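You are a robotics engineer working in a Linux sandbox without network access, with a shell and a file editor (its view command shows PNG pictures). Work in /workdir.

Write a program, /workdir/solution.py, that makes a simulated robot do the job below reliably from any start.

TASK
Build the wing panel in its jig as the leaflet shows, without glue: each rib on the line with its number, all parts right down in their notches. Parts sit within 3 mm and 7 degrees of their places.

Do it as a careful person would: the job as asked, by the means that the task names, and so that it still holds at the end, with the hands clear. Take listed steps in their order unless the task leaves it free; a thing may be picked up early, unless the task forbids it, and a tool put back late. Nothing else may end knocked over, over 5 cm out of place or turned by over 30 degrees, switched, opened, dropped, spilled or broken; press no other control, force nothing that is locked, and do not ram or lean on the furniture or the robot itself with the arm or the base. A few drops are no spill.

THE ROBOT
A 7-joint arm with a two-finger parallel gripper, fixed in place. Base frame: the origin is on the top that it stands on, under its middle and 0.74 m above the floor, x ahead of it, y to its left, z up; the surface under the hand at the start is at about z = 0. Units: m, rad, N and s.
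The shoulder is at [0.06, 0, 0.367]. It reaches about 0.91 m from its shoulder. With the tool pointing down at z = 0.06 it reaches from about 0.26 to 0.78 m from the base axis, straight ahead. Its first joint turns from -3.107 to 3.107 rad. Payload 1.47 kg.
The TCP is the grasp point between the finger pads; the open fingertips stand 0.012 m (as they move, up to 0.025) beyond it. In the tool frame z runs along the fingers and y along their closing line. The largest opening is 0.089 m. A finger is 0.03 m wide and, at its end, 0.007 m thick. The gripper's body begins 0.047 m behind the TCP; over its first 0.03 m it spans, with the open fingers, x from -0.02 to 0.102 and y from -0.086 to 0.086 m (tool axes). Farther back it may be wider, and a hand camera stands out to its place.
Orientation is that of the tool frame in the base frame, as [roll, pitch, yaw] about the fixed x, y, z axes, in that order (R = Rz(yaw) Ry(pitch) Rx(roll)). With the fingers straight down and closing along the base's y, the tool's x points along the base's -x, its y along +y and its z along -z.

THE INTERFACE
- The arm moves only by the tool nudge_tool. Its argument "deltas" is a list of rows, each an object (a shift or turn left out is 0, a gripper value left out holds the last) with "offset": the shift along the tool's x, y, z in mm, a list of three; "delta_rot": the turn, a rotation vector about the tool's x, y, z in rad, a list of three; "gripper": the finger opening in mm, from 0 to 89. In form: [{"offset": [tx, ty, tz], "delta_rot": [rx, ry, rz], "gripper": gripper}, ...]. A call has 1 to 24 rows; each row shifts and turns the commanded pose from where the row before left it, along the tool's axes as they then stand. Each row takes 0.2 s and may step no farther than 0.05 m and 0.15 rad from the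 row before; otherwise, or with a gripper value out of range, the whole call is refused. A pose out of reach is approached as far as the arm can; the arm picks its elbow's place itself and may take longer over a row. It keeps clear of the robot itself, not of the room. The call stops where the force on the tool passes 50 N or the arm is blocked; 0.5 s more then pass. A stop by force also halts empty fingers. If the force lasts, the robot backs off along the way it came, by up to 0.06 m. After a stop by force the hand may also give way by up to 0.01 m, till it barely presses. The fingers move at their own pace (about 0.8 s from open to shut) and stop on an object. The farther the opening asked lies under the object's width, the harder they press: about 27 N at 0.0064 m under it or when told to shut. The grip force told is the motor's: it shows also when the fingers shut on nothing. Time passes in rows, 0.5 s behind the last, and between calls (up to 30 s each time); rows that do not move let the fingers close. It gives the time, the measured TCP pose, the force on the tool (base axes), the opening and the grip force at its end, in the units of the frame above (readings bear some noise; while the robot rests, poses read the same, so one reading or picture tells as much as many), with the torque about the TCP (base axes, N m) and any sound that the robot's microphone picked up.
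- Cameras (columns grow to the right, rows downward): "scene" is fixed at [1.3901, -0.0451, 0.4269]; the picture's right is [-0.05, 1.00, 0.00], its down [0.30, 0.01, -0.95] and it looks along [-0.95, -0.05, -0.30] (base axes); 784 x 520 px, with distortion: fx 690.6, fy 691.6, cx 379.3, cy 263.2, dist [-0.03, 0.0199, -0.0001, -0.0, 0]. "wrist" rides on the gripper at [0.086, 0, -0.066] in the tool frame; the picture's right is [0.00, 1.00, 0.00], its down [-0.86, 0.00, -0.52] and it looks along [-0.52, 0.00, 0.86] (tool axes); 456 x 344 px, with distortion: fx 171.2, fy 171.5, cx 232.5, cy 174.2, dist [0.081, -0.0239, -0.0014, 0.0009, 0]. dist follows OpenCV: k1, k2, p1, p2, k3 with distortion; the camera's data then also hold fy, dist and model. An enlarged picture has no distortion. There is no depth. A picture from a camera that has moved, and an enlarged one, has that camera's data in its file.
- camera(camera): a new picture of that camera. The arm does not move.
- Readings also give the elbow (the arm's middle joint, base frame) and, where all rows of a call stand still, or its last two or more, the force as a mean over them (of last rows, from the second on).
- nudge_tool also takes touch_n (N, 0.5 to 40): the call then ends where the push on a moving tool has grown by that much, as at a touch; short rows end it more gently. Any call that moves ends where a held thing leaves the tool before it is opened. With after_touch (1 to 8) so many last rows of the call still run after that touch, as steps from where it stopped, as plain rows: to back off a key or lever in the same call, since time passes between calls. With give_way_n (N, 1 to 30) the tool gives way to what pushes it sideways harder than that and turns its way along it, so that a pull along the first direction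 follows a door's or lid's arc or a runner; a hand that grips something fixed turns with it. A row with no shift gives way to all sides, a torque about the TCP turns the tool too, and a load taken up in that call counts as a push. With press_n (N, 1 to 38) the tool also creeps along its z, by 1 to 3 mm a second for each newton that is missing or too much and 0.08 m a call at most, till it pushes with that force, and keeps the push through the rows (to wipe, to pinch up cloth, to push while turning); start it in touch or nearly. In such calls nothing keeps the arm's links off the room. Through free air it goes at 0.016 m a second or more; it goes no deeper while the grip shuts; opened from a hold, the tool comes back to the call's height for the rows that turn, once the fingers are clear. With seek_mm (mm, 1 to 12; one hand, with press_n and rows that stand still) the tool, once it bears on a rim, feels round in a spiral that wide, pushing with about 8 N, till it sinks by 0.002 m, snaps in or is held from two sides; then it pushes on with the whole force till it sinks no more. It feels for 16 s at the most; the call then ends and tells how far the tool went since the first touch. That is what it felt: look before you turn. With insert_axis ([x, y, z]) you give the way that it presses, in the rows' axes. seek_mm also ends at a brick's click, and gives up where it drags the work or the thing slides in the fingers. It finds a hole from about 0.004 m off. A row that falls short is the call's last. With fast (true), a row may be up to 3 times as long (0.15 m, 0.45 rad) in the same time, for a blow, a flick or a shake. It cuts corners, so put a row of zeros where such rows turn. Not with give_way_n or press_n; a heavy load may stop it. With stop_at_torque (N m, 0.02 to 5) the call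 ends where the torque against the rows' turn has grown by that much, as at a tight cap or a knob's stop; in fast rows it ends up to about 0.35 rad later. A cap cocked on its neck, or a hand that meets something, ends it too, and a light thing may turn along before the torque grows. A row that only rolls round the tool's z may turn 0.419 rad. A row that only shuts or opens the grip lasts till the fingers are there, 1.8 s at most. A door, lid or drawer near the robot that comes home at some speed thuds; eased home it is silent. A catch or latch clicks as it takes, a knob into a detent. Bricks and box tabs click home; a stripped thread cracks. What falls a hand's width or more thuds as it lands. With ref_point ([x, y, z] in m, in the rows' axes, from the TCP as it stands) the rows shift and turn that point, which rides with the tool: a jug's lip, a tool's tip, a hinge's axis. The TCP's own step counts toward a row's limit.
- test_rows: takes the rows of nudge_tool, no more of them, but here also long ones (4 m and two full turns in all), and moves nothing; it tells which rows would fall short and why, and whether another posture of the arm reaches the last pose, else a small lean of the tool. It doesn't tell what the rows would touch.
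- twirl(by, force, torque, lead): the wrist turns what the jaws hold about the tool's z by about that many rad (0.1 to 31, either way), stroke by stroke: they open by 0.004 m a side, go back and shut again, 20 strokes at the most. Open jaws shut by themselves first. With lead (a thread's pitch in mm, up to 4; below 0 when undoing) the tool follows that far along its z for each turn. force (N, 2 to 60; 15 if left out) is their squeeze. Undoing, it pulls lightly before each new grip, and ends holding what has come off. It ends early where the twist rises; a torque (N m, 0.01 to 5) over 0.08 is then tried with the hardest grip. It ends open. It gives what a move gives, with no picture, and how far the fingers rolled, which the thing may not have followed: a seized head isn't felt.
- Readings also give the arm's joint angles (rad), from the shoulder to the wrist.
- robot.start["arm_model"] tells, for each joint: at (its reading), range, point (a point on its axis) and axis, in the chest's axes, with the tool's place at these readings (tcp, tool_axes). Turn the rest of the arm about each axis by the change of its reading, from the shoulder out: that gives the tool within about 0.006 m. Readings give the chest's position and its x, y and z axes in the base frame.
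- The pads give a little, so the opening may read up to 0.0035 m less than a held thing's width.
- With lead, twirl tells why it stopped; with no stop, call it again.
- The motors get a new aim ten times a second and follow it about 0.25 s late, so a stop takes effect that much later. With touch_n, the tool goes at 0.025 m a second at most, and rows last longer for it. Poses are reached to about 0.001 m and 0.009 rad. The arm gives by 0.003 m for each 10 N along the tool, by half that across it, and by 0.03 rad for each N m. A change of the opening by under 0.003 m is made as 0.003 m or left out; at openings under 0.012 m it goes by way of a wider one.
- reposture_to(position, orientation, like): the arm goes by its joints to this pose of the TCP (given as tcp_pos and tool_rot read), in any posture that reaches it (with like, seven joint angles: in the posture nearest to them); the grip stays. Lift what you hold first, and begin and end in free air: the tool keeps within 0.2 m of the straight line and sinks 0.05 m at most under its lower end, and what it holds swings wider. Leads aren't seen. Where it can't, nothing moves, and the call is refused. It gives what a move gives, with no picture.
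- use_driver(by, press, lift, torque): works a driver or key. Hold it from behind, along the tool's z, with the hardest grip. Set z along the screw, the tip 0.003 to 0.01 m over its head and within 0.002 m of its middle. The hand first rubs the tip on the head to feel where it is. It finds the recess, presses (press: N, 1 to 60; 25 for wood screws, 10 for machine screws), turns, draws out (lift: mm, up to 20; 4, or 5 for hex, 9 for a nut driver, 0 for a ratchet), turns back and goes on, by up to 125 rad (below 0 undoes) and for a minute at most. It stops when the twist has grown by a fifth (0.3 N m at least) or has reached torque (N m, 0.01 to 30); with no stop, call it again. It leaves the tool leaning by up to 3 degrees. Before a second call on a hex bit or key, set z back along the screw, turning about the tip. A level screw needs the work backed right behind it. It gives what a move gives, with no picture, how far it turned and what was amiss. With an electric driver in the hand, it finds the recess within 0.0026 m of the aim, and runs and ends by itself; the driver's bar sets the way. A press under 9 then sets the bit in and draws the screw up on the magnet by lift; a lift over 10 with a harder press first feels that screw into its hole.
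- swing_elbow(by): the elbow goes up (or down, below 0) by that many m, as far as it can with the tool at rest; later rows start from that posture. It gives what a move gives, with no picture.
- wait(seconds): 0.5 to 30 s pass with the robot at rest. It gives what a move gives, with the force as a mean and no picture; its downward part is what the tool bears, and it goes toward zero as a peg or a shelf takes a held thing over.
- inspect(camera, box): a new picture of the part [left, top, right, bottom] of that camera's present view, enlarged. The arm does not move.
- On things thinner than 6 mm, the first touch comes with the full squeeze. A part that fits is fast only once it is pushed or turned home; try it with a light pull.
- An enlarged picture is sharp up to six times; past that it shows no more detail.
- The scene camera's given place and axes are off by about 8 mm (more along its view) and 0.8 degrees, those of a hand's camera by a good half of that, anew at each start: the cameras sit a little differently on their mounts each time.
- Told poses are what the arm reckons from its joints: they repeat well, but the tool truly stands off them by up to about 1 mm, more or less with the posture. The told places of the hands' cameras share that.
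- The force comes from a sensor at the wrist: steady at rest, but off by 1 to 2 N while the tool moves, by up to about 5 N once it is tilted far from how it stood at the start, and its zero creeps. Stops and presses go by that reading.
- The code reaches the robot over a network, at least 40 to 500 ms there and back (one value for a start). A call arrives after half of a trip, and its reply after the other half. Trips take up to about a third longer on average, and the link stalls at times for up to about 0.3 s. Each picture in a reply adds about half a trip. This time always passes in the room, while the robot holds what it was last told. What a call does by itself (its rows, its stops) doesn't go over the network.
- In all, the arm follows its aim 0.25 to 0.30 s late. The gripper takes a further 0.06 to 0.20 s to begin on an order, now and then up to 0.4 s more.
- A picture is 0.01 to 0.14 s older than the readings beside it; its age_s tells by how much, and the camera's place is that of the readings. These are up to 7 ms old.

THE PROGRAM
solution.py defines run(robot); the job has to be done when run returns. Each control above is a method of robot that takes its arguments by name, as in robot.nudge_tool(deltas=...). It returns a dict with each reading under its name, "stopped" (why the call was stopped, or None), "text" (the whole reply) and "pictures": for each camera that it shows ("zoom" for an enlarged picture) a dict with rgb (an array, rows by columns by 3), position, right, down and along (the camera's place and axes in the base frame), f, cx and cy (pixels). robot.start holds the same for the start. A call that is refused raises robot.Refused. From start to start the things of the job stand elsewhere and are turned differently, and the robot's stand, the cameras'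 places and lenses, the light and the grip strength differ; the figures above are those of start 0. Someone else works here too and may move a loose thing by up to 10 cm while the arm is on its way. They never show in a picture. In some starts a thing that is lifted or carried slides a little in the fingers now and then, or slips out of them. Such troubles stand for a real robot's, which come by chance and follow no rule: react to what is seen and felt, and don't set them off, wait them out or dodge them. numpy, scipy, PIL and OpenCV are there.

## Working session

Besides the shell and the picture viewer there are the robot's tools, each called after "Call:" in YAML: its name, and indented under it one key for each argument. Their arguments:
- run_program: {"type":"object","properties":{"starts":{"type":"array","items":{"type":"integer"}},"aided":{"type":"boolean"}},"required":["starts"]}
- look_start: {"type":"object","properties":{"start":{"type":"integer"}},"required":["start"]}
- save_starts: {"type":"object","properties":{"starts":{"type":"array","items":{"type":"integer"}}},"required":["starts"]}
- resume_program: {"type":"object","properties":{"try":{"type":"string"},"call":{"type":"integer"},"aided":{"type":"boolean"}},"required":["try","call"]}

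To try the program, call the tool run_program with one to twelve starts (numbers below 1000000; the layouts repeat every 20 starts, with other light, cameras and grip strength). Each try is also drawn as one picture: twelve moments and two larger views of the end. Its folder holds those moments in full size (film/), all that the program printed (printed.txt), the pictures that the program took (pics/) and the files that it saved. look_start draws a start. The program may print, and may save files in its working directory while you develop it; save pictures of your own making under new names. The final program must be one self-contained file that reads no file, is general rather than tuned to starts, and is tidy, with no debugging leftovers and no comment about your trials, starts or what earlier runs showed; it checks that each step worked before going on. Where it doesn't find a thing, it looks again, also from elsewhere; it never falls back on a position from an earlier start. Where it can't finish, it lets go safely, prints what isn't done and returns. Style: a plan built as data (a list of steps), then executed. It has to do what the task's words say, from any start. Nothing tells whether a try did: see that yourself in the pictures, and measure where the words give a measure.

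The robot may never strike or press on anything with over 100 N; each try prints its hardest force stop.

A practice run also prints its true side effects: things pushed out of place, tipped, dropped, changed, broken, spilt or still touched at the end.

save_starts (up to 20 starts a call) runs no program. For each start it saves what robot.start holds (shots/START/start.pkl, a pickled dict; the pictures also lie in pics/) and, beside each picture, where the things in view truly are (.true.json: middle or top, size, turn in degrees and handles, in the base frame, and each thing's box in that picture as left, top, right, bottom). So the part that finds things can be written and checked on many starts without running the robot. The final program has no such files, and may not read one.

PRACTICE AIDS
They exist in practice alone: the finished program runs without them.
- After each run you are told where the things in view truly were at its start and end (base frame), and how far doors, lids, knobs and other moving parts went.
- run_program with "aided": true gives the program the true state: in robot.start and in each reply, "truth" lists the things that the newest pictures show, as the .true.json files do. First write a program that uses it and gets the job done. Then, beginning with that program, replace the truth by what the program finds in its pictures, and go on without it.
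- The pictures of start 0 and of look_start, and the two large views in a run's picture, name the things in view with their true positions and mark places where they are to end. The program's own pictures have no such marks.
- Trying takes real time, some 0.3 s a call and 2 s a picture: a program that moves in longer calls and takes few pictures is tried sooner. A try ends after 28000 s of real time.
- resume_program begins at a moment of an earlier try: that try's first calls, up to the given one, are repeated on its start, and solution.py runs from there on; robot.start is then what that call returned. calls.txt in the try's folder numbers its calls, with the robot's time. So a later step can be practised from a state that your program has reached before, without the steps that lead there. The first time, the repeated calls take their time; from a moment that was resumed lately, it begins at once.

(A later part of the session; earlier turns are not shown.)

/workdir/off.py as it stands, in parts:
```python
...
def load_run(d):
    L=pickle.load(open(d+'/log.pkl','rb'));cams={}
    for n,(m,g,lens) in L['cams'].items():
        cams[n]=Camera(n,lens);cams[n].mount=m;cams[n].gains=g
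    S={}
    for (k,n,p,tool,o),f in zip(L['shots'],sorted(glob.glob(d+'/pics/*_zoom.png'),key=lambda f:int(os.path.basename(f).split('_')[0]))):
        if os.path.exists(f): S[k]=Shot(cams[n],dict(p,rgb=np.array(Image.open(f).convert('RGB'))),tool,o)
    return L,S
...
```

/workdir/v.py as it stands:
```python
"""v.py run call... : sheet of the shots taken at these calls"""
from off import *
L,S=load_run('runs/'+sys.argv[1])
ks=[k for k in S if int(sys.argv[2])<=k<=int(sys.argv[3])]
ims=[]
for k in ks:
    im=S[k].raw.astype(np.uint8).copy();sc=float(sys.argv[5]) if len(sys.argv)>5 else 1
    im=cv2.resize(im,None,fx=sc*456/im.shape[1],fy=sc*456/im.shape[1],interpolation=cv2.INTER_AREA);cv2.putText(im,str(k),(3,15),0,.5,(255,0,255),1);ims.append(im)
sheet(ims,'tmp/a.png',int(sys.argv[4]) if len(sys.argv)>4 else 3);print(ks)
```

View /workdir/tmp/a.png

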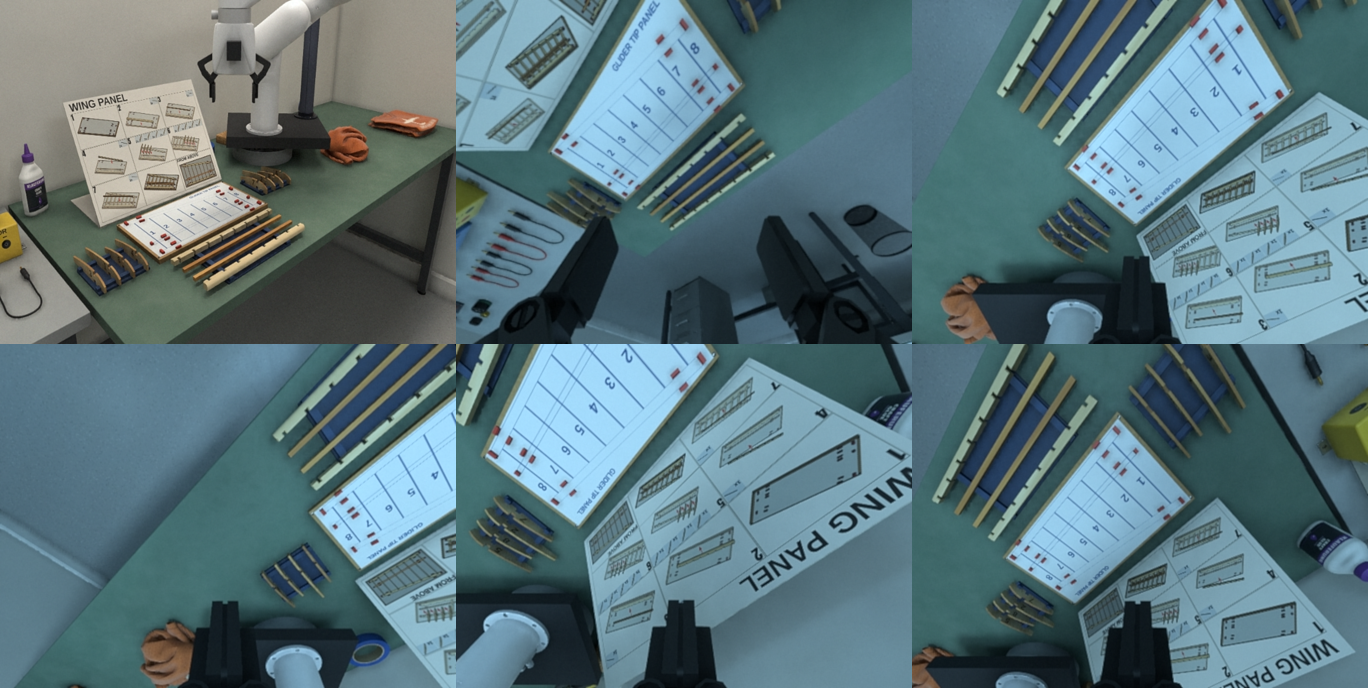

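```bash
cd /workdir && sed -n 249,300p runs/050_start50/log.txt | grep -v ease | cut -c1-170; cat off.py; python3 v.py 050_start50 420 432 3
```

```text
[432]   over leading edge 0.01 0.06 4.2
[432]   over lower spar 0.9 0.93 0.9
[432]   over trailing edge 0.93 0.87 1.0
[432]   over rib 1 0.78 0.8 0.6
[432]   over rib 2 0.79 0.81 0.5
[432]   over rib 3 0.81 0.83 0.3
[432]   over rib 4 0.84 0.81 2.3
[432]   over rib 5 0.93 0.83 1.6
[432]   over rib 6 0.94 0.88 1.7
[432]   over rib 7 0.94 0.88 1.4
[432]   over rib 8 0.97 0.92 1.2
[432] leading edge
[439]        | leading edge -33465 0.01 0.05 [-0.01  0.03  1.  ] 137 | leading edge -34785 0.01 0.05 [-0.02 -0.    1.  ] 137
[439]   refit leading edge [0.   0.   0.   0.01 0.04] [13.6 -3.6 -0.3 33.8  9.9 25.1]
[447]        | leading edge 28105 0.92 0.84 [-0.    0.64 -0.77] 136 | leading edge 26883 0.51 0.65 [ 0.    0.71 -0.7 ] -44 | leading edge 26686 0.82 0.62 [-0.    0.85 -0.
[447]   identify [ 0.536 -0.127  0.018] leading edge 0.84
[447]   misfit 50.4
[447]   roll 140 [ -2. -71.  -5.]
[452]        | rib 8 8018 0.98 0.92 [0.   0.01 1.  ] 45
[452]   refit rib 8 [0.99 1.   0.96] [ 0.   0.2 -0.6  2.3 -2.8 -1.2]
[452]   grasp [ 0.004 -0.025  0.    -0.15   0.   ]
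[455]   hover 0.92 [ 0.7 -0.1  0.5 -0.   0.2  0.6]
[458]   shut 0.004 [-0.8 -0.9 -0.3  3.9 -3.8 -1. ] [-1.7  2.2  0.2]
[460]   load 0.1
[474]        | rib 7 12154 0.99 0.94 [0. 0. 1.] 45
[474]   refit rib 7 [1.   1.   0.92] [-0.5 -0.1 -0.1 -5.3 -4.1  0.2]
[474]   grasp [ 0.004 -0.025  0.     0.15   0.   ]
[476]   hover 1.0 [ 0.9 -0.3  0.  -0.1  0.1  0.2]
[479]   shut 0.004 [-0.5  1.   0.3 -0.1 -6.8 -0.9] [-0.3 -0.2 -0.1]
[481]   load -0.1
[484]     ~ nudge_tool stopped in row 14: the force on the tool changed by as much as was asked; the commanded pose now lies on the row's line, as far along as the tool g
[495]        | rib 6 14461 0.99 0.94 [0.   0.01 1.  ] 45
[495]   refit rib 6 [0.99 1.   0.97] [ 0.1 -0.   0.1  0.6 -1.7 -2.2]
[495]   grasp [ 0.004 -0.025  0.     0.     0.   ]
[497]   hover 0.96 [ 0.6 -0.1  0.1 -0.2  0.2  0.8]
[500]   shut 0.004 [ 0.9  0.8  0.6 -4.   6.6 -4. ] [-0.2  0.  -0.4]
[502]   load 0.2
[506]     ~ nudge_tool stopped in row 14: the force on the tool changed by as much as was asked; the commanded pose now lies on the row's line, as far along as the tool g
[516]        | rib 5 15806 0.98 0.92 [0. 0. 1.] 45
[516]   refit rib 5 [0.98 0.97 1.  ] [ 0.2 -0.  -0.1 -3.3 -0.3 -0.5]
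[516]   grasp [ 0.004 -0.025  0.     0.     0.   ]
[518]   hover 0.99 [ 0.6 -0.2  0.  -0.1  0.1 -0.9]
[521]   shut 0.004 [-0.6  0.6 -0.5 -1.2 -5.1 -1.1] [-0.1  0.2 -0.4]
[523]   load 0.3
[526]     ~ nudge_tool stopped in row 15: the force on the tool changed by as much as was asked; the commanded pose now lies on the row's line, as far along as the tool g
import pickle,json,glob,time,importlib,sys,os
os.system('cat src/a_geom.py src/b_vision.py src/c_arm.py '+' '.join(sorted(glob.glob('src/[d-z]_*.py')))+' > sol_dev.py')
from sol_dev import *
from PIL import Image
def load_log(d):
    L,pics=pickle.load(open(d+'/log.pkl','rb'))
    cams={n:Camera(n,pics[n]) for n in ('wrist','scene')}
    S={}
    for tag,n,p,tool,o in L: S.setdefault(tag,[]).append(Shot(cams[n],p,tool,o))
    return cams,S
def truth(n):
    d=json.load(open(f'shots/{n%20}/pics/000_scene.true.json'));return d if isinstance(d,list) else d['things']
def draw(shot,items=(),edges=(),k=2):
    im=cv2.resize(np.clip(shot.raw,0,255).astype(np.uint8),None,fx=k,fy=k,interpolation=cv2.INTER_CUBIC)
    for shape,pose in items:
        for q in shot.project(carry(pose,shape.points))[0]:
            if shot.within(q): cv2.circle(im,tuple(int(v) for v in (q+.5)*k),0,(0,255,255),-1)
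    for e,pose in edges:
        if e.shot is not shot: continue
        X=carry(inverse(shot.pose)@pose,e.points);m=np.sum(X*e.planes,1);Y=X-m[:,None]*e.planes
        for q,mm in zip(Y[:,:2]/Y[:,2:]*shot.f+shot.centre,m):
            cv2.circle(im,tuple(int(v) for v in (q+.5)*k),1,(0,255,0) if abs(mm)<.0005 else (255,0,255),-1)
    return im
def sheet(ims,out,cols=3):
    h=max(i.shape[0] for i in ims);w=max(i.shape[1] for i in ims)
    M=np.zeros((h*((len(ims)+cols-1)//cols),w*cols,3),np.uint8)
    for k,i in enumerate(ims): M[k//cols*h:k//cols*h+i.shape[0],k%cols*w:k%cols*w+i.shape[1]]=i if i.ndim==3 else i[...,None]
    Image.fromarray(M).save(out)
def load_run(d):
    L=pickle.load(open(d+'/log.pkl','rb'));cams={}
    for n,(m,g,lens) in L['cams'].items():
        cams[n]=Camera(n,lens);cams[n].mount=m;cams[n].gains=g
    S={}
    for (k,n,p,tool,o),f in zip(L['shots'],sorted(glob.glob(d+'/pics/*_zoom.png'),key=lambda f:int(os.path.basename(f).split('_')[0]))):
        if os.path.exists(f): S[k]=Shot(cams[n],dict(p,rgb=np.array(Image.open(f).convert('RGB'))),tool,o)
    return L,S
def log(*a): print(*a)
import sol_dev; sol_dev.log=log
[421, 422, 424, 425, 427, 428, 430, 431, 432]
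```

View /workdir/tmp/a.png

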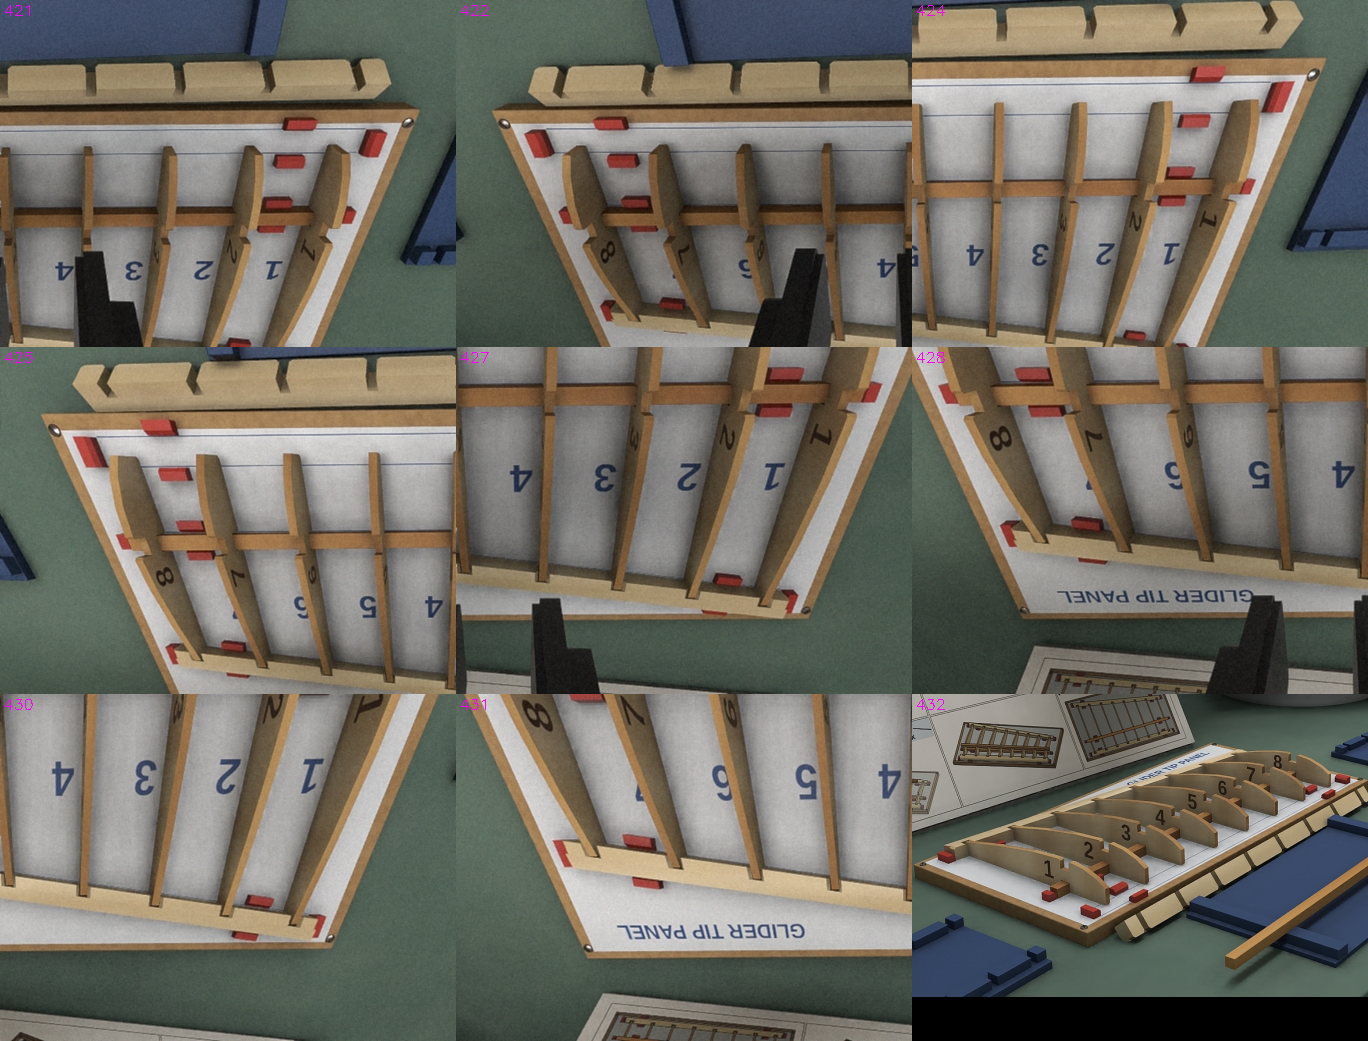

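```bash
cd /workdir && sed -n 136,176p runs/050_start50/log.txt | cut -c1-170; python3 - <<'E'
from off import *
L,S=load_run('runs/050_start50')
ks=[k for k in S if 245<=k<=304]
print([(k,S[k].camera.name) for k in ks])
E
```

```text
[250] rib 4
[254]        | rib 4 3939 0.95 0.95 [ 0. -0.  1.] 46
[254]   refit rib 4 [0.94 0.97] [ -0.3  -3.    1.9 -12.8  -9.9  12.5]
[254]   misfit 208.5
[254]   roll 0 [-227.    1.    8.]
[254]   grasp [ 0.004 -0.025  0.     0.     0.   ]
[256]   hover 1.0 [-0.3 -0.3 -1.   0.2  0.1  1.2]
[259]   shut 0.004 [ 0.3  0.1 -0.   3.1  5.7 -3.1] [-0.1  0.2 -0.3]
[261]   load 0.4
[264]   in hand 0.65 0.3 18 [-0.  0. -0.  0.  0.  0.]
[266]     ~ nudge_tool stopped in row 8: the force on the tool changed by as much as was asked; the commanded pose now lies on the row's line, as far along as the tool go
[266]   ease [ 0.6 -0.1 28.8] [ 0.  -0.1 -0.1]
[267]   ease [ 0.8  1.4 26.7] [-0.2  0.2 -0.3]
[268]   ease [ 0.7  0.6 25.1] [-0.4 -0.3  0.3]
[269]   ease [ 0.6  0.5 23.9] [-0.7 -0.6  1.8]
[270]   ease [ 0.2  0.5 21. ] [-0.6 -0.2  0. ]
[271]   ease [ 0.2  0.3 18.9] [-0.5 -0.4 -0.2]
[272]   ease [ 0.6  0.3 17.8] [-0.6  0.7  2.6]
[273]   ease [ 0.9  0.2 17.1] [-1.6  1.3  5.4]
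[274]   ease [ 0.9  0.2 17.1] [-2.4  1.7  8.9]
[275]   ease [ 1.   0.1 17. ] [-4.3  2.3 13.4]
[276]   JAM
[279]   in hand 0.77 0 12 [  0.1   0.  -17.3   0.    4.3   0. ]
[281]     ~ nudge_tool stopped in row 15: the force on the tool changed by as much as was asked; the commanded pose now lies on the row's line, as far along as the tool g
[281]   ease [1.2 0.2 7.1] [0.1 0.2 0.1]
[282]   ease [1.3 0.3 4.7] [0.1 0.  0. ]
[283]   ease [1.6 0.1 4.3] [-0.8  0.6  3.5]
[284]   ease [1.7 0.1 4.3] [-0.8  0.7  6.1]
[285]   ease [ 2.5 -0.4  4.3] [-1.3  1.   9.7]
[286]   ease [ 3.1 -0.8  4.2] [-1.9  0.7 13.1]
[287]   JAM
[290]   in hand 0.67 0.3 18 [-1.1  0.  -0.9  0.  75.9 -0. ]
[292]   ease [1.4 0.8 3.9] [-0.5  1.6  4.5]
[293]   ease [1.3 0.7 3.7] [-1.8  1.9  8.4]
[294]   ease [0.6 0.5 0.2] [-2.3  1.   6.3]
[302]        | rib 4 15389 0.85 0.69 [-0.  0.  1.] 45
[302]   refit rib 4 [1.   0.99 0.39] [ 0.  -0.2  0.3  5.2  0.6 -0.4]
[302]   misfit 0.5
[302] rib 5
[306]        | rib 5 5390 0.95 0.94 [-0. -0.  1.] 43
[306]   refit rib 5 [0.93 0.99] [ 0.6 -0.9  0.7 -2.2 -3.4  0.3]
[(247, 'wrist'), (249, 'wrist'), (250, 'scene'), (252, 'wrist'), (254, 'wrist'), (256, 'wrist'), (263, 'wrist'), (264, 'scene'), (278, 'wrist'), (279, 'scene'), (289, 'wrist'), (290, 'scene'), (299, 'wrist'), (301, 'wrist'), (302, 'scene'), (304, 'wrist')]
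```

```bash
cd /workdir && python3 v.py 050_start50 263 302 3
```

```text
[263, 264, 278, 279, 289, 290, 299, 301, 302]
```

View /workdir/tmp/a.png

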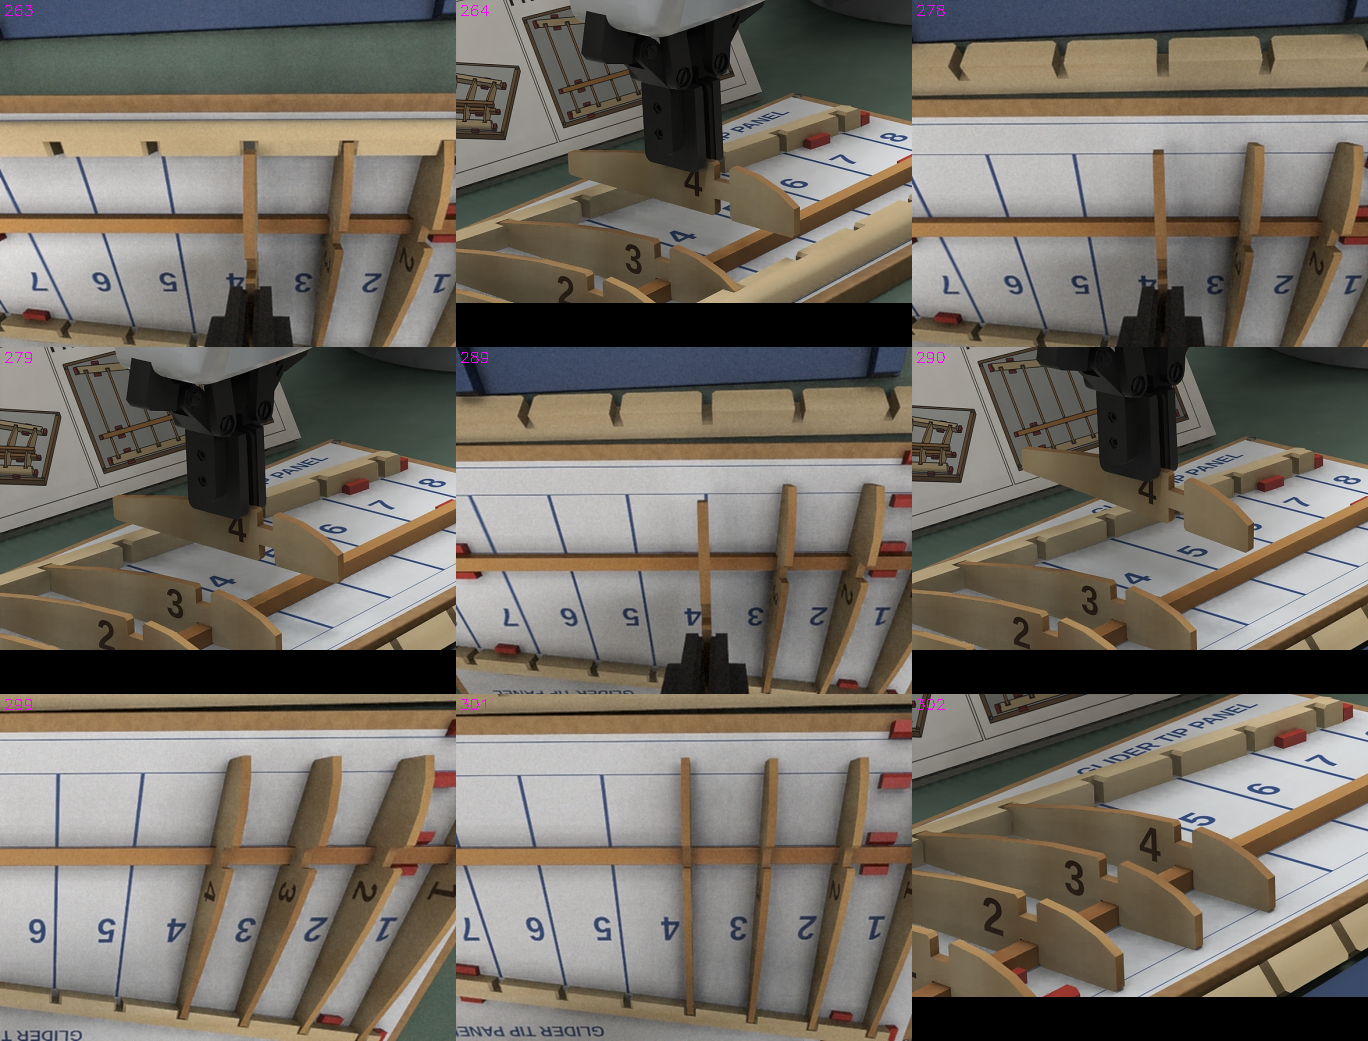

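```bash
cd /workdir && grep -v "ease\|   |\|hover\|shut\| load\|    ~" runs/050_start50/log.txt | awk 'f||/\[432\] leading/{f=1;print}' | cut -c1-130 | sed -n 20,150p
```

```text
[591]   over trailing edge 0.03 0.06 14.8
[591]   over rib 1 0.12 0.11 9.1
[591]   over rib 2 0.95 0.94 0.6
[591] leading edge
[597]   refit leading edge [0.9  0.85 0.95 0.9 ] [-0.1 -0.1  0.1  3.5  0.3  0.1]
[597]   misfit 50.5
[597]   roll 140 [ -2. -71.  -6.]
[602]   refit rib 2 [1.   0.95 0.95] [-0.6  0.3  0.2  3.7 -0.6  2.8]
[602]   grasp [ 0.004 -0.025  0.     0.15   0.   ]
[616]   drag 0.12880982065891172 [(0, 30, 0), (0, 20, 0)]
[644]   neighbour rib 6 0.06 0.95 [ 1.7 -2.5 -0.   9.   0.   4. ]
[644]   identify [ 0.681 -0.36   0.018] rib 7 0.71
[648]   neighbour rib 4 0.07 0.95 [ 1.2 -3.2 -0.1  6.1  0.  16.7]
[648]   identify [ 0.651 -0.341  0.018] rib 5 0.92
[654]   identify [ 0.54  -0.126  0.018] leading edge 0.79
[654]   misfit 56.3
[654]   roll 140 [ -3. -74.  -6.]
[654]   drag 0.12881156181886216 [(0, 30, 0), (0, 20, 0)]
[682]   identify [ 0.54  -0.127  0.018] leading edge 0.95
[682]   misfit 51.3
[682]   roll 113 [ -3. -72.  -5.]
[682]   drag 0.1288054183838138 [(0, 30, 0), (0, 20, 0)]
[707]   identify [ 0.54  -0.127  0.018] leading edge 0.95
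[707]   misfit 51.4
[707]   roll 113 [ -3. -72.  -6.]
[707]   drag 0.1288047962455083 [(0, 30, 0), (0, 20, 0)]
[731]   identify [ 0.547 -0.12   0.018] leading edge 0.91
[731]   misfit 73.6
[731]   roll 165 [ -4. -85.  -5.]
[764]   neighbour trailing edge 0.0 0.01 [ -1.4  -8.8  -0.    2.    0.  -63.7]
[764]   neighbour rib 1 0.02 0.24 [  3.5   6.1   0.1   5.    0.2 -48.7]
[764]   neighbour rib 3 0.12 0.84 [ 1.5 -2.5 -0.  -5.4  0.1 12. ]
[764]   identify [ 0.45  -0.23   0.018] leading edge 0.93
[768]   neighbour leading edge 0.81 0.92 [ 0.1  0.3 -0.  -2.1  0.1  0.7]
[768]   neighbour trailing edge 0.02 0.01 [  -2.5   -8.3    0.     1.2    0.2 -109.8]
[768]   neighbour rib 1 0.11 0.15 [-3.5 -5.8 -0.  -3.6  0.1 -8.8]
[768]   identify [ 0.551 -0.3    0.018] rib 5 0.67
[774]   neighbour trailing edge 0.0 0.04 [ -1.6   2.3  -0.   -1.   -0.1 182.7]
[774]   neighbour rib 3 0.99 0.97 [-0.4  0.4 -0.  -8.1  0.   3.2]
[774]   identify [ 0.366 -0.215  0.018] trailing edge 0.86
[774]   misfit 350.6
[774]   roll 176 [-5. 53. 20.]
[794] TROUBLE the leading edge does not come to sit right
[810]   over lower spar 0.91 0.93 0.7
[810] leading edge
[818]   neighbour rib 1 0.27 0.25 [-4.5  0.2 -0.   1.8 -0.2 -0.1]
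[818]   neighbour rib 3 0.16 0.82 [-0.4 -2.6 -0.  -3.5  0.1 10.8]
[818]   neighbour rib 5 0.57 0.69 [ -0.   -0.4  -0.1   4.2   0.1 -65.8]
[818]   identify [ 0.454 -0.225  0.018] leading edge 0.95
[818]   misfit 344.8
[818]   roll 175 [-3. 47. 21.]
[848]   neighbour rib 1 0.24 0.27 [-2.9 -0.  -0.   2.8 -0.1 -1.5]
[848]   neighbour rib 3 0.12 0.84 [-0.  -1.3 -0.  -1.9  0.1 13.1]
[848]   neighbour rib 5 0.72 0.78 [ -0.1  -0.4  -0.    3.6   0.3 -12.9]
[848]   identify [ 0.449 -0.231  0.018] leading edge 0.94
[848]   misfit 349.0
[848]   roll 176 [-4. 54. 19.]
[879]   neighbour rib 1 0.26 0.27 [-3.2  0.  -0.   1.9 -0.1 -2.1]
[879]   neighbour rib 3 0.14 0.78 [ -0.2  -4.7   0.   -3.7   0.1 -14.1]
[879]   neighbour rib 5 0.75 0.8 [  0.2  -0.4  -0.    4.   -0.1 -21. ]
[879]   identify [ 0.449 -0.23   0.018] leading edge 0.94
[883]   neighbour leading edge 0.95 0.95 [ 0.3 -0.  -0.  -4.1  0.  -0.3]
[883]   neighbour rib 3 0.92 0.93 [-0.1 -0.1  0.   1.6  0.1  0.2]
[883]   identify [ 0.531 -0.238  0.018] rib 8 0.88
[883]   misfit 347.0
[883]   roll 177 [-2. 54. 19.]
[913]   neighbour rib 1 0.22 0.29 [-4.   0.1  0.   3.5  0.  -1.4]
[913]   neighbour rib 3 0.08 0.78 [-0.2 -1.7 -0.   4.6  0.1  3. ]
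[913]   neighbour rib 5 0.7 0.8 [ -0.2  -0.7  -0.    3.3   0.1 -15.8]
[913]   identify [ 0.447 -0.231  0.018] leading edge 0.96
[917]   neighbour leading edge 0.91 0.9 [-0.1  0.2 -0.  -4.7  0.1 -0.4]
[917]   neighbour trailing edge 0.79 0.93 [-0.8  0.1 -0.  19.3 -0.   2.2]
[917]   neighbour rib 3 0.9 0.91 [ 0.1  0.3  0.  -0.7  0.1  1.9]
[917]   identify [ 0.51  -0.265  0.018] rib 8 0.67
[917]   misfit 346.9
[917]   roll 176 [-1. 55. 19.]
[948]   neighbour rib 1 0.2 0.29 [-4.3 -0.  -0.   1.9 -0.2 -2.4]
[948]   neighbour rib 3 0.14 0.76 [ -0.2  -4.4  -0.   -0.3   0.  -10.9]
[948]   neighbour rib 5 0.62 0.69 [-1.  -0.1 -0.1  4.1  0.  -2.6]
[948]   identify [ 0.454 -0.225  0.018] leading edge 0.95
[948]   misfit 344.7
[948]   roll 171 [-2. 47. 19.]
[979]   neighbour rib 1 0.2 0.24 [-5.7  0.5  0.   6.4 -0.   1.4]
[979]   neighbour rib 3 0.16 0.74 [ -0.2  -3.8  -0.   -0.2   0.1 -16.1]
[979]   neighbour rib 5 0.57 0.63 [-1.5  0.2 -0.1  3.3  0.  11.9]
[979]   identify [ 0.456 -0.223  0.018] leading edge 0.94
[983]   neighbour leading edge 0.91 0.92 [-0.   0.1 -0.   5.2  0.3  1. ]
[983]   neighbour rib 3 0.93 0.92 [ 0.2 -0.   0.  -1.3  0.   0.5]
[983]   identify [ 0.532 -0.253  0.018] rib 8 0.75
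[983]   misfit 346.3
[983]   roll 97 [-4. 45. 19.]
[1005] TROUBLE the leading edge does not come to sit right
[1021]   over lower spar 0.91 0.93 0.7
[1021] leading edge
[1029]   neighbour rib 1 0.2 0.29 [-6.7  0.2  0.   1.9  0.  -0.9]
[1029]   neighbour rib 3 0.22 0.82 [ -0.1  -3.8  -0.   -0.2   0.  -12.3]
[1029]   neighbour rib 5 0.55 0.7 [-1.6 -0.8 -0.   4.2  0.  -7.3]
[1029]   identify [ 0.449 -0.228  0.018] leading edge 0.95
[1033]   neighbour leading edge 0.8 0.95 [ 0.2  0.2 -0.  -9.1  0.   0.3]
[1033]   neighbour rib 3 0.91 0.91 [0.2 0.  0.  0.4 0.  0.3]
[1033]   identify [ 0.543 -0.247  0.018] rib 8 0.7
[1033]   misfit 345.6
[1033]   roll 176 [-2. 53. 19.]
[1063]   neighbour rib 1 0.15 0.24 [-5.6 -0.  -0.   4.6 -0.2  2.2]
[1063]   neighbour rib 3 0.19 0.8 [ 0.2 -2.6 -0.   0.3  0.1  4.4]
[1063]   neighbour rib 5 0.58 0.54 [-1.3 -0.1 -0.   1.   0.  21.7]
[1063]   identify [ 0.457 -0.222  0.018] leading edge 0.93
[1063]   misfit 343.3
[1063]   roll 176 [-2. 43. 19.]
[1094]   neighbour rib 1 0.14 0.28 [-5.7  0.1  0.   4.2 -0.1  2.6]
[1094]   neighbour rib 3 0.2 0.8 [ -0.1  -3.8  -0.   -0.    0.1 -13. ]
[1094]   neighbour rib 5 0.54 0.6 [-1.5  0.1 -0.1  2.3  0.  26.7]
[1094]   identify [ 0.457 -0.221  0.018] leading edge 0.84
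[1094]   misfit 343.5
[1094]   roll 149 [-3. 44. 19.]
[1125]   neighbour rib 1 0.26 0.27 [-1.2 -0.4 -0.   1.2 -0.2 -4.7]
[1125]   neighbour rib 3 0.13 0.7 [  0.1  -1.4   0.  -25.3   0.1  29.9]
[1125]   neighbour rib 5 0.48 0.68 [-1.7 -1.1 -0.   3.1  0.1 -4.9]
[1125]   identify [ 0.448 -0.231  0.018] leading edge 0.95
[1125]   misfit 348.5
[1125]   roll 177 [-3. 56. 18.]
[1156]   neighbour rib 1 0.26 0.27 [-0.5 -0.1  0.   2.7 -0.  -2.8]
[1156]   neighbour rib 3 0.22 0.81 [-0.2 -3.5 -0.1 13.9  0.  -4.4]
[1156]   neighbour rib 5 0.61 0.52 [-1.4  0.9 -0.1  3.5  0.  11.7]
[1156]   identify [ 0.452 -0.227  0.018] leading edge 0.93
[1160]   neighbour leading edge 0.9 0.92 [ 0.2  0.1 -0.  -7.4  0.1 -0.9]
[1160]   neighbour rib 3 0.9 0.92 [0.3 0.1 0.  8.1 0.1 1.9]
[1160]   identify [ 0.551 -0.255  0.018] rib 8 0.85
[1160]   misfit 345.4
[1160]   roll 177 [-3. 50. 18.]
[1191]   neighbour rib 1 0.29 0.3 [-1.8 -0.3 -0.   2.1 -0.  -3.1]
```

```bash
cd /workdir && grep -v "ease\|   |" runs/050_start50/log.txt | awk '{n=substr($1,2)+0} n>=535&&n<=592' | cut -c1-150; python3 v.py 050_start50 555 591 4 0.8
```

```text
[539]   refit rib 4 [1.   0.96 0.97] [ 0.3 -0.1 -0.3 -0.2 -2.   0.3]
[539]   grasp [ 0.004 -0.025  0.     0.     0.   ]
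[541]   hover 0.98 [ 0.  -0.1 -0.3  0.1  0.1  0.8]
[544]   shut 0.004 [ 0.4  0.1  0.2 -1.  -1.4 -5.2] [-0.3  0.2 -0.4]
[546]   load 0.1
[549]     ~ nudge_tool stopped in row 14: the force on the tool changed by as much as was asked; the commanded pose now lies on the row's line, as far
[559]   refit rib 3 [1.   0.95 0.95] [-0.3  0.7 -0.3 -2.3 -0.4  5.2]
[559]   grasp [ 0.004 -0.025  0.     0.     0.   ]
[561]   hover 0.98 [-0.2 -0.3  0.1  0.1  0.2  1.1]
[564]   shut 0.004 [-0.8 -0.  -0.6  3.9  0.3 -5.2] [-0.2  0.3 -0.5]
[566]   load 0.2
[569] TROUBLE the arm did not get where it was sent
[591]   over lower spar 0.9 0.92 0.8
[591]   over trailing edge 0.03 0.06 14.8
[591]   over rib 1 0.12 0.11 9.1
[591]   over rib 2 0.95 0.94 0.6
[591] leading edge
[556, 558, 559, 561, 580, 581, 583, 584, 586, 587, 589, 590, 591]
```

View /workdir/tmp/a.png

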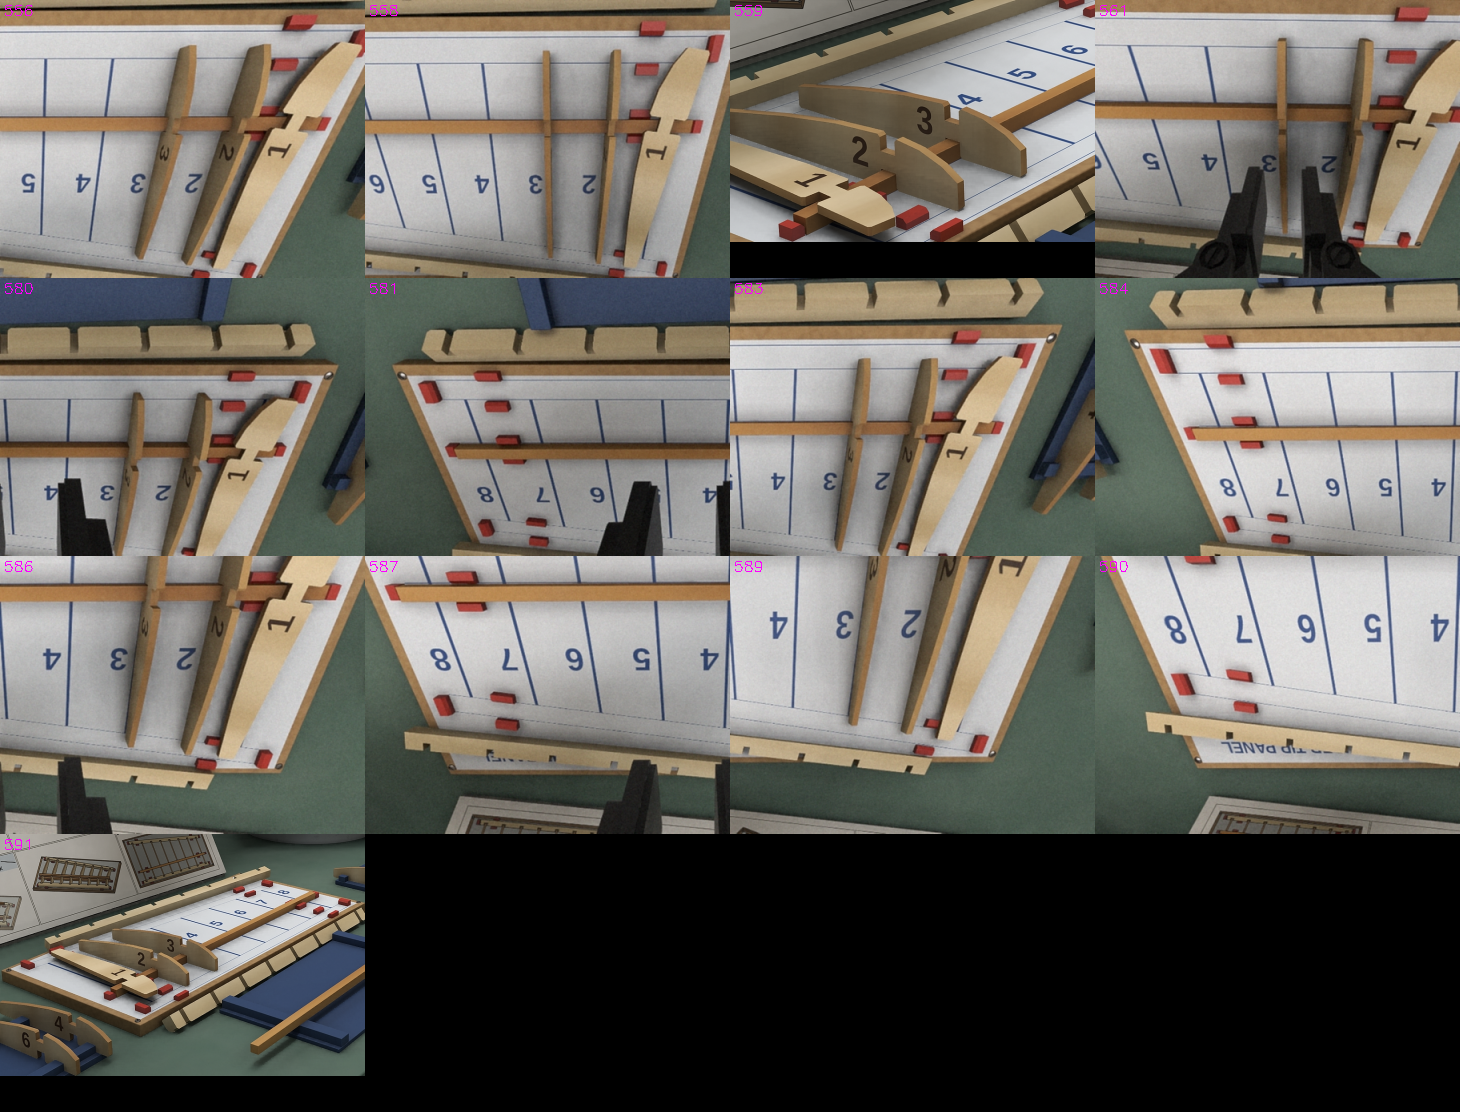

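```bash
cd /workdir && grep -n "JAM\|TROUBLE\|over .* 0\.[0-4]" runs/050_start55/log.txt | head -12 | cut -c1-150; grep -v "   |" runs/050_start55/log.txt | awk 'f||/\] top spar/{f=1;print}' | cut -c1-130 | sed -n 1,70p
```

```text
30:[77]   hover 0.91 [ 0.   0.1  0.  -0.   0.2 -0.2]
45:[106]   hover 1.0 [-0.4  0.2  0.4 -0.   0.1 -0.9]
61:[136]   hover 0.95 [ 0.1  0.4 -0.1  0.   0.2 -1.1]
81:[177]   hover 1.0 [ 0.4 -0.3  0.1  0.  -0.  -0.9]
103:[209]   hover 1.0 [ 0.2  0.3 -0.2 -0.3 -0.2 -0.1]
119:[235]   hover 0.98 [ 0.4  0.4 -0.7  0.2  0.  -0.1]
138:[263]   hover 1.0 [-0.1 -0.4 -0.   0.   0.1  0.8]
154:[289]   hover 1.0 [ 0.1  0.5  0.  -0.1 -0.1 -1.4]
169:[316]   hover 1.0 [-0.   0.  -0.3 -0.2  0.1  0.4]
185:[342]   hover 1.0 [ 0.4 -0.2  0.6 -0.4 -0.2 -0.8]
204:[370]   hover 1.0 [ 0.5  0.3  0.1 -0.5 -0.   0.4]
234:[419]   hover 1.0 [-0.3  0.1  0.4 -0.   0.1 -1.2]
[40]   identify [ 0.643 -0.087  0.018] top spar 0.95
[46]   identify [ 0.668 -0.061  0.018] leading edge 0.91
[52]   identify [ 0.66  -0.455  0.018] rib 3 0.88
[56]   identify [ 0.63  -0.438  0.018] rib 1 0.95
[56]   identify [ 0.612 -0.405  0.018] rib 6 0.89
[56]   identify [ 0.582 -0.388  0.018] rib 4 0.89
[63]   identify [ 0.267 -0.037  0.018] rib 7 0.89
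[67]   identify [ 0.245 -0.007  0.018] rib 2 0.96
[71]   identify [0.256 0.031 0.018] rib 8 0.93
[75]   identify [0.24  0.062 0.018] rib 5 0.93
[75]   misfit 181.6
[75]   roll 0 [ -51. -214.    7.]
[75]   grasp [0.002 0.    3.142 0.    0.   ]
[77]   hover 0.91 [ 0.   0.1  0.  -0.   0.2 -0.2]
[80]   shut 0.0132 [ 2.   0.3 -0.7 -2.7  2.2 -2.8] [-0.1 -0.1  0.1]
[82]   load 0.0
[85]   in hand 0.93 0 0 [ 0.3  0.  -0.2  0.   1.7  0. ]
[87]   ease [-0.   0.1  1.2] [ 0.8 -0.9  1.5]
[88]   ease [-0.  -0.1  0. ] [-0.4  0.1  4.2]
[98]   refit leading edge [0.85 0.71 0.86 0.9  0.87] [ -0.1  -0.3   0.3 -26.4  -0.3   3.4]
[98]   misfit 0.9
[98] lower spar
[104]   refit lower spar [0.99 0.99 1.   1.  ] [-0.  -0.   0.   2.8 -0.4  0.1]
[104]   misfit 153.8
[104]   roll 1 [ -52. -142.    4.]
[104]   grasp [0.002 0.    3.142 0.    0.   ]
[106]   hover 1.0 [-0.4  0.2  0.4 -0.   0.1 -0.9]
[109]   shut 0.008 [-0.7 -0.3  1.  -1.3  0.7 -0.6] [0.  0.  0.1]
[111]   load 0.2
[114]   in hand 0.84 0 0 [ 0.3  0.   0.5  0.  -3.7  0. ]
[116]   ease [ 0.3 -0.1  1. ] [-0.1  0.1  0. ]
[117]   ease [ 0.2 -0.4  0.3] [ 0.2 -0.2  2.4]
[118]   ease [ 0.2 -0.3  0.2] [-1.1 -0.3  6.9]
[128]   refit lower spar [0.91 0.94 0.96 0.91 0.86] [  0.4  -0.1   0.1 -32.   -0.3   2.8]
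[128]   misfit 0.8
[128] trailing edge
[134]   refit trailing edge [0.9  0.92 0.88 0.91] [ 0.1 -0.1 -0.1 -4.9 -0.1  0.3]
[134]   misfit 232.9
[134]   roll -1 [ -52. -106.    6.]
[134]   grasp [0.002 0.    3.142 0.    0.   ]
[136]   hover 0.95 [ 0.1  0.4 -0.1  0.   0.2 -1.1]
[139]   shut 0.0128 [-0.6 -0.6 -1.1  3.7  2.5  2.3] [-0.1  0.3  0.1]
[141]   load 0.1
[144]   in hand 0.95 0 0 [-0.1 -0.  -0.3 -0.   1.5 -0. ]
[146]     ~ nudge_tool stopped in row 11: the force on the tool changed by as much as was asked; the commanded pose now lies on th
[146]   ease [-0.4  0.   2.2] [ 0.1  0.2 -0.1]
[147]   ease [-0.1  0.   0.7] [0.2 0.1 0.9]
[148]   ease [ 0.  -0.2  0.4] [-0.9  0.6  4. ]
[158]   refit trailing edge [0.88 0.93 0.83 0.9  0.68] [-0.4  0.6  0.2 29.3 -0.2  1.3]
[158]   misfit 1.0
[171]   over leading edge 0.81 0.86 0.9
[171]   over lower spar 0.9 0.93 0.6
[171]   over trailing edge 0.89 0.92 1.0
[171] rib 1
[175]   refit rib 1 [0.93 1.  ] [ 0.1 -0.2  0.3  3.6 -2.4  1. ]
[175]   misfit 156.1
[175]   roll 0 [-289.   81.    7.]
[175]   grasp [ 0.004 -0.025  0.    -0.15  -0.04 ]
[177]   hover 1.0 [ 0.4 -0.3  0.1  0.  -0.  -0.9]
[180]   shut 0.004 [ 0.6  0.8 -0.4 -1.1 -1.5  0.7] [0. 0. 0.]
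[182]   load 0.0
[185]   in hand 0.84 0 0 [ -0.1  -0.   -2.7  -0.  -19.7  -0. ]
[187]     ~ nudge_tool stopped in row 14: the force on the tool changed by as much as was asked; the commanded pose now lies on th
[187]   ease [ 0.1  0.1 11.7] [-0.1 -0.1  0. ]
[188]   ease [ 0.6 -0.  10.6] [-0.6  0.9  1.8]
[189]   ease [0.1 0.3 7.6] [-0.3  0.3  0.1]
[190]   ease [-0.   0.6  5.9] [0.3 0.1 0.6]
[191]   ease [0.1 0.5 4.2] [ 0.1 -0.1  0.1]
[192]   ease [0.1 0.4 2.1] [0.  0.1 0.1]
[193]   ease [-0.3 -0.1  0.4] [-0.4  0.   1.4]
```

```bash
cd /workdir && grep -v "   |" runs/050_start55/log.txt | awk '{n=substr($1,2)+0} n>=405&&n<=560' | cut -c1-130 | head -75
```

```text
[411]   refit lower spar [0.92 0.89 0.89 0.91 0.58] [-0.4 -0.1 -0.  18.4  1.7 -1. ]
[411]   misfit 0.6
[411] top spar
[417]   refit top spar [0.98 0.99 1.   1.  ] [-0.  -0.  -0.  -1.1  0.7  0.2]
[417]   misfit 188.6
[417]   roll 0 [ -51. -178.    4.]
[417]   grasp [0.002 0.    3.142 0.    0.   ]
[419]   hover 1.0 [-0.3  0.1  0.4 -0.   0.1 -1.2]
[422]   shut 0.008 [ 0.9  0.  -0.1 -3.5  4.8  4.3] [-0.2  0.1  0. ]
[424]   load 0.3
[427]   in hand 0.88 0 0 [ 0.2  0.   0.3  0.  -5.6 -0. ]
[429]   ease [ 0.1 -0.5  0.9] [0.1 0.  0.2]
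[430]   ease [ 0.4 -0.7  0.1] [-0.3 -0.1  3.3]
[440]   refit top spar [0.91 0.95 0.87 0.95 0.6 ] [-1.8  1.   0.3 18.7  1.2  1.7]
[440]   misfit 2.2
[453]   over leading edge 0.92 0.91 1.3
[453]   over lower spar 0.86 0.78 5.7
[453]   over trailing edge 0.9 0.88 1.0
[453]   over rib 1 1.0 0.96 1.4
[453]   over rib 2 1.0 0.96 1.1
[453]   over rib 3 1.0 0.94 1.1
[453]   over rib 4 0.87 0.77 1.5
[453]   over rib 5 0.97 0.9 1.8
[453]   over rib 6 0.97 0.96 1.8
[453]   over rib 7 0.96 0.89 1.7
[453]   over rib 8 0.97 0.93 2.2
[453]   over top spar 0.96 0.86 2.4
[453] lower spar
[460]   refit lower spar [0.96 0.93 0.9  0.94 0.05] [  4.5   3.7  -0.7 709.7  -0.2   0.4]
[460]   misfit 7.4
[460]   roll 40 [5. 1. 2.]
[467]   refit top spar [0.91 0.95 0.   0.   0.55] [-0.2 -0.   0.2  4.1 -0.1  0.1]
[467]   grasp [0.002 0.    3.142 0.    0.   ]
[469]   hover 0.45 [ 0.1  0.4  0.5 -0.  -0.1 -1.7]
[469] TROUBLE the top spar is no longer where it was
[485]   over leading edge 0.91 0.92 1.6
[485]   over trailing edge 0.9 0.88 0.8
[485]   over rib 1 1.0 0.94 1.2
[485]   over rib 2 0.98 0.94 0.8
[485]   over rib 3 1.0 0.93 1.0
[485]   over rib 4 0.88 0.82 1.1
[485]   over rib 5 0.96 0.89 1.6
[485]   over rib 6 0.97 0.93 1.5
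[485]   over rib 7 0.94 0.91 1.5
[485]   over rib 8 0.97 0.94 1.9
[485]   over top spar 0.96 0.82 2.4
[485] lower spar
[492]   refit lower spar [0.96 0.92 0.92 1.   0.3 ] [  0.9   3.    3.1 858.8  -0.   -1.6]
[492]   misfit 5.5
[492]   roll -1 [ 5. -0.  4.]
[499]   refit top spar [0.91 0.95 0.95 0.95 0.5 ] [-0.1  0.  -0.   1.4  0.3  0.1]
[499]   grasp [0.002 0.    3.142 0.    0.   ]
[501]   hover 0.73 [ 0.   0.5  0.5 -0.  -0.1 -1.3]
[504]   shut 0.008 [ 0.3  0.4 -0.4 -5.4 -1.5  2.4] [0.1 0.1 0. ]
[506]   load 0.3
[509]   ease [ 0.5 -0.3  0.7] [0.1 0.1 0.6]
[510]   ease [ 1.2 -0.6  0.6] [-0.2  0.8  3.2]
[518]   refit rib 8 [0.96 1.   0.17] [-1.5  0.2  0.4 -0.7  4.1 -2.8]
[518]   grasp [ 0.004 -0.025  0.    -0.15   0.   ]
[520]   hover 1.0 [ 0.2  0.  -0.4 -0.  -0.  -0.5]
[523]   shut 0.004 [-1.  -0.6 -0.3  6.5  0.6 -3.8] [-1.8  2.   0.3]
[525]   load 0.2
[528]     ~ nudge_tool stopped in row 15: the force on the tool changed by as much as was asked; the commanded pose now lies on th
[528]   ease [0.2 0.2 6. ] [ 0.1 -0.5  0.8]
[529]   ease [0.4 0.4 4.5] [0.2 0.1 1.6]
[530]   ease [0.4 0.2 2. ] [0.  0.  2.3]
[531]   ease [-0.6  0.1  0.2] [-1.2 -0.6  3.4]
[539]   refit rib 7 [0.96 1.   0.84] [-1.3  0.1 -0.3  0.4 -2.3 -6.5]
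[539]   grasp [ 0.004 -0.025  0.    -0.15   0.   ]
[541]   hover 0.99 [ 0.1 -0.1  0.1 -0.  -0.   0.4]
[544]   shut 0.004 [ 0.2 -0.5  1.1 -0.7  3.   2. ] [-0.3 -0.2 -0.1]
[546]   load 0.1
[549]     ~ nudge_tool stopped in row 13: the force on the tool changed by as much as was asked; the commanded pose now lies on th
[549]   ease [-0.2  0.2 10.4] [ 0.1  0.  -0.2]
[550]   ease [ 0.2 -0.   9.5] [0.  0.3 2.4]
```

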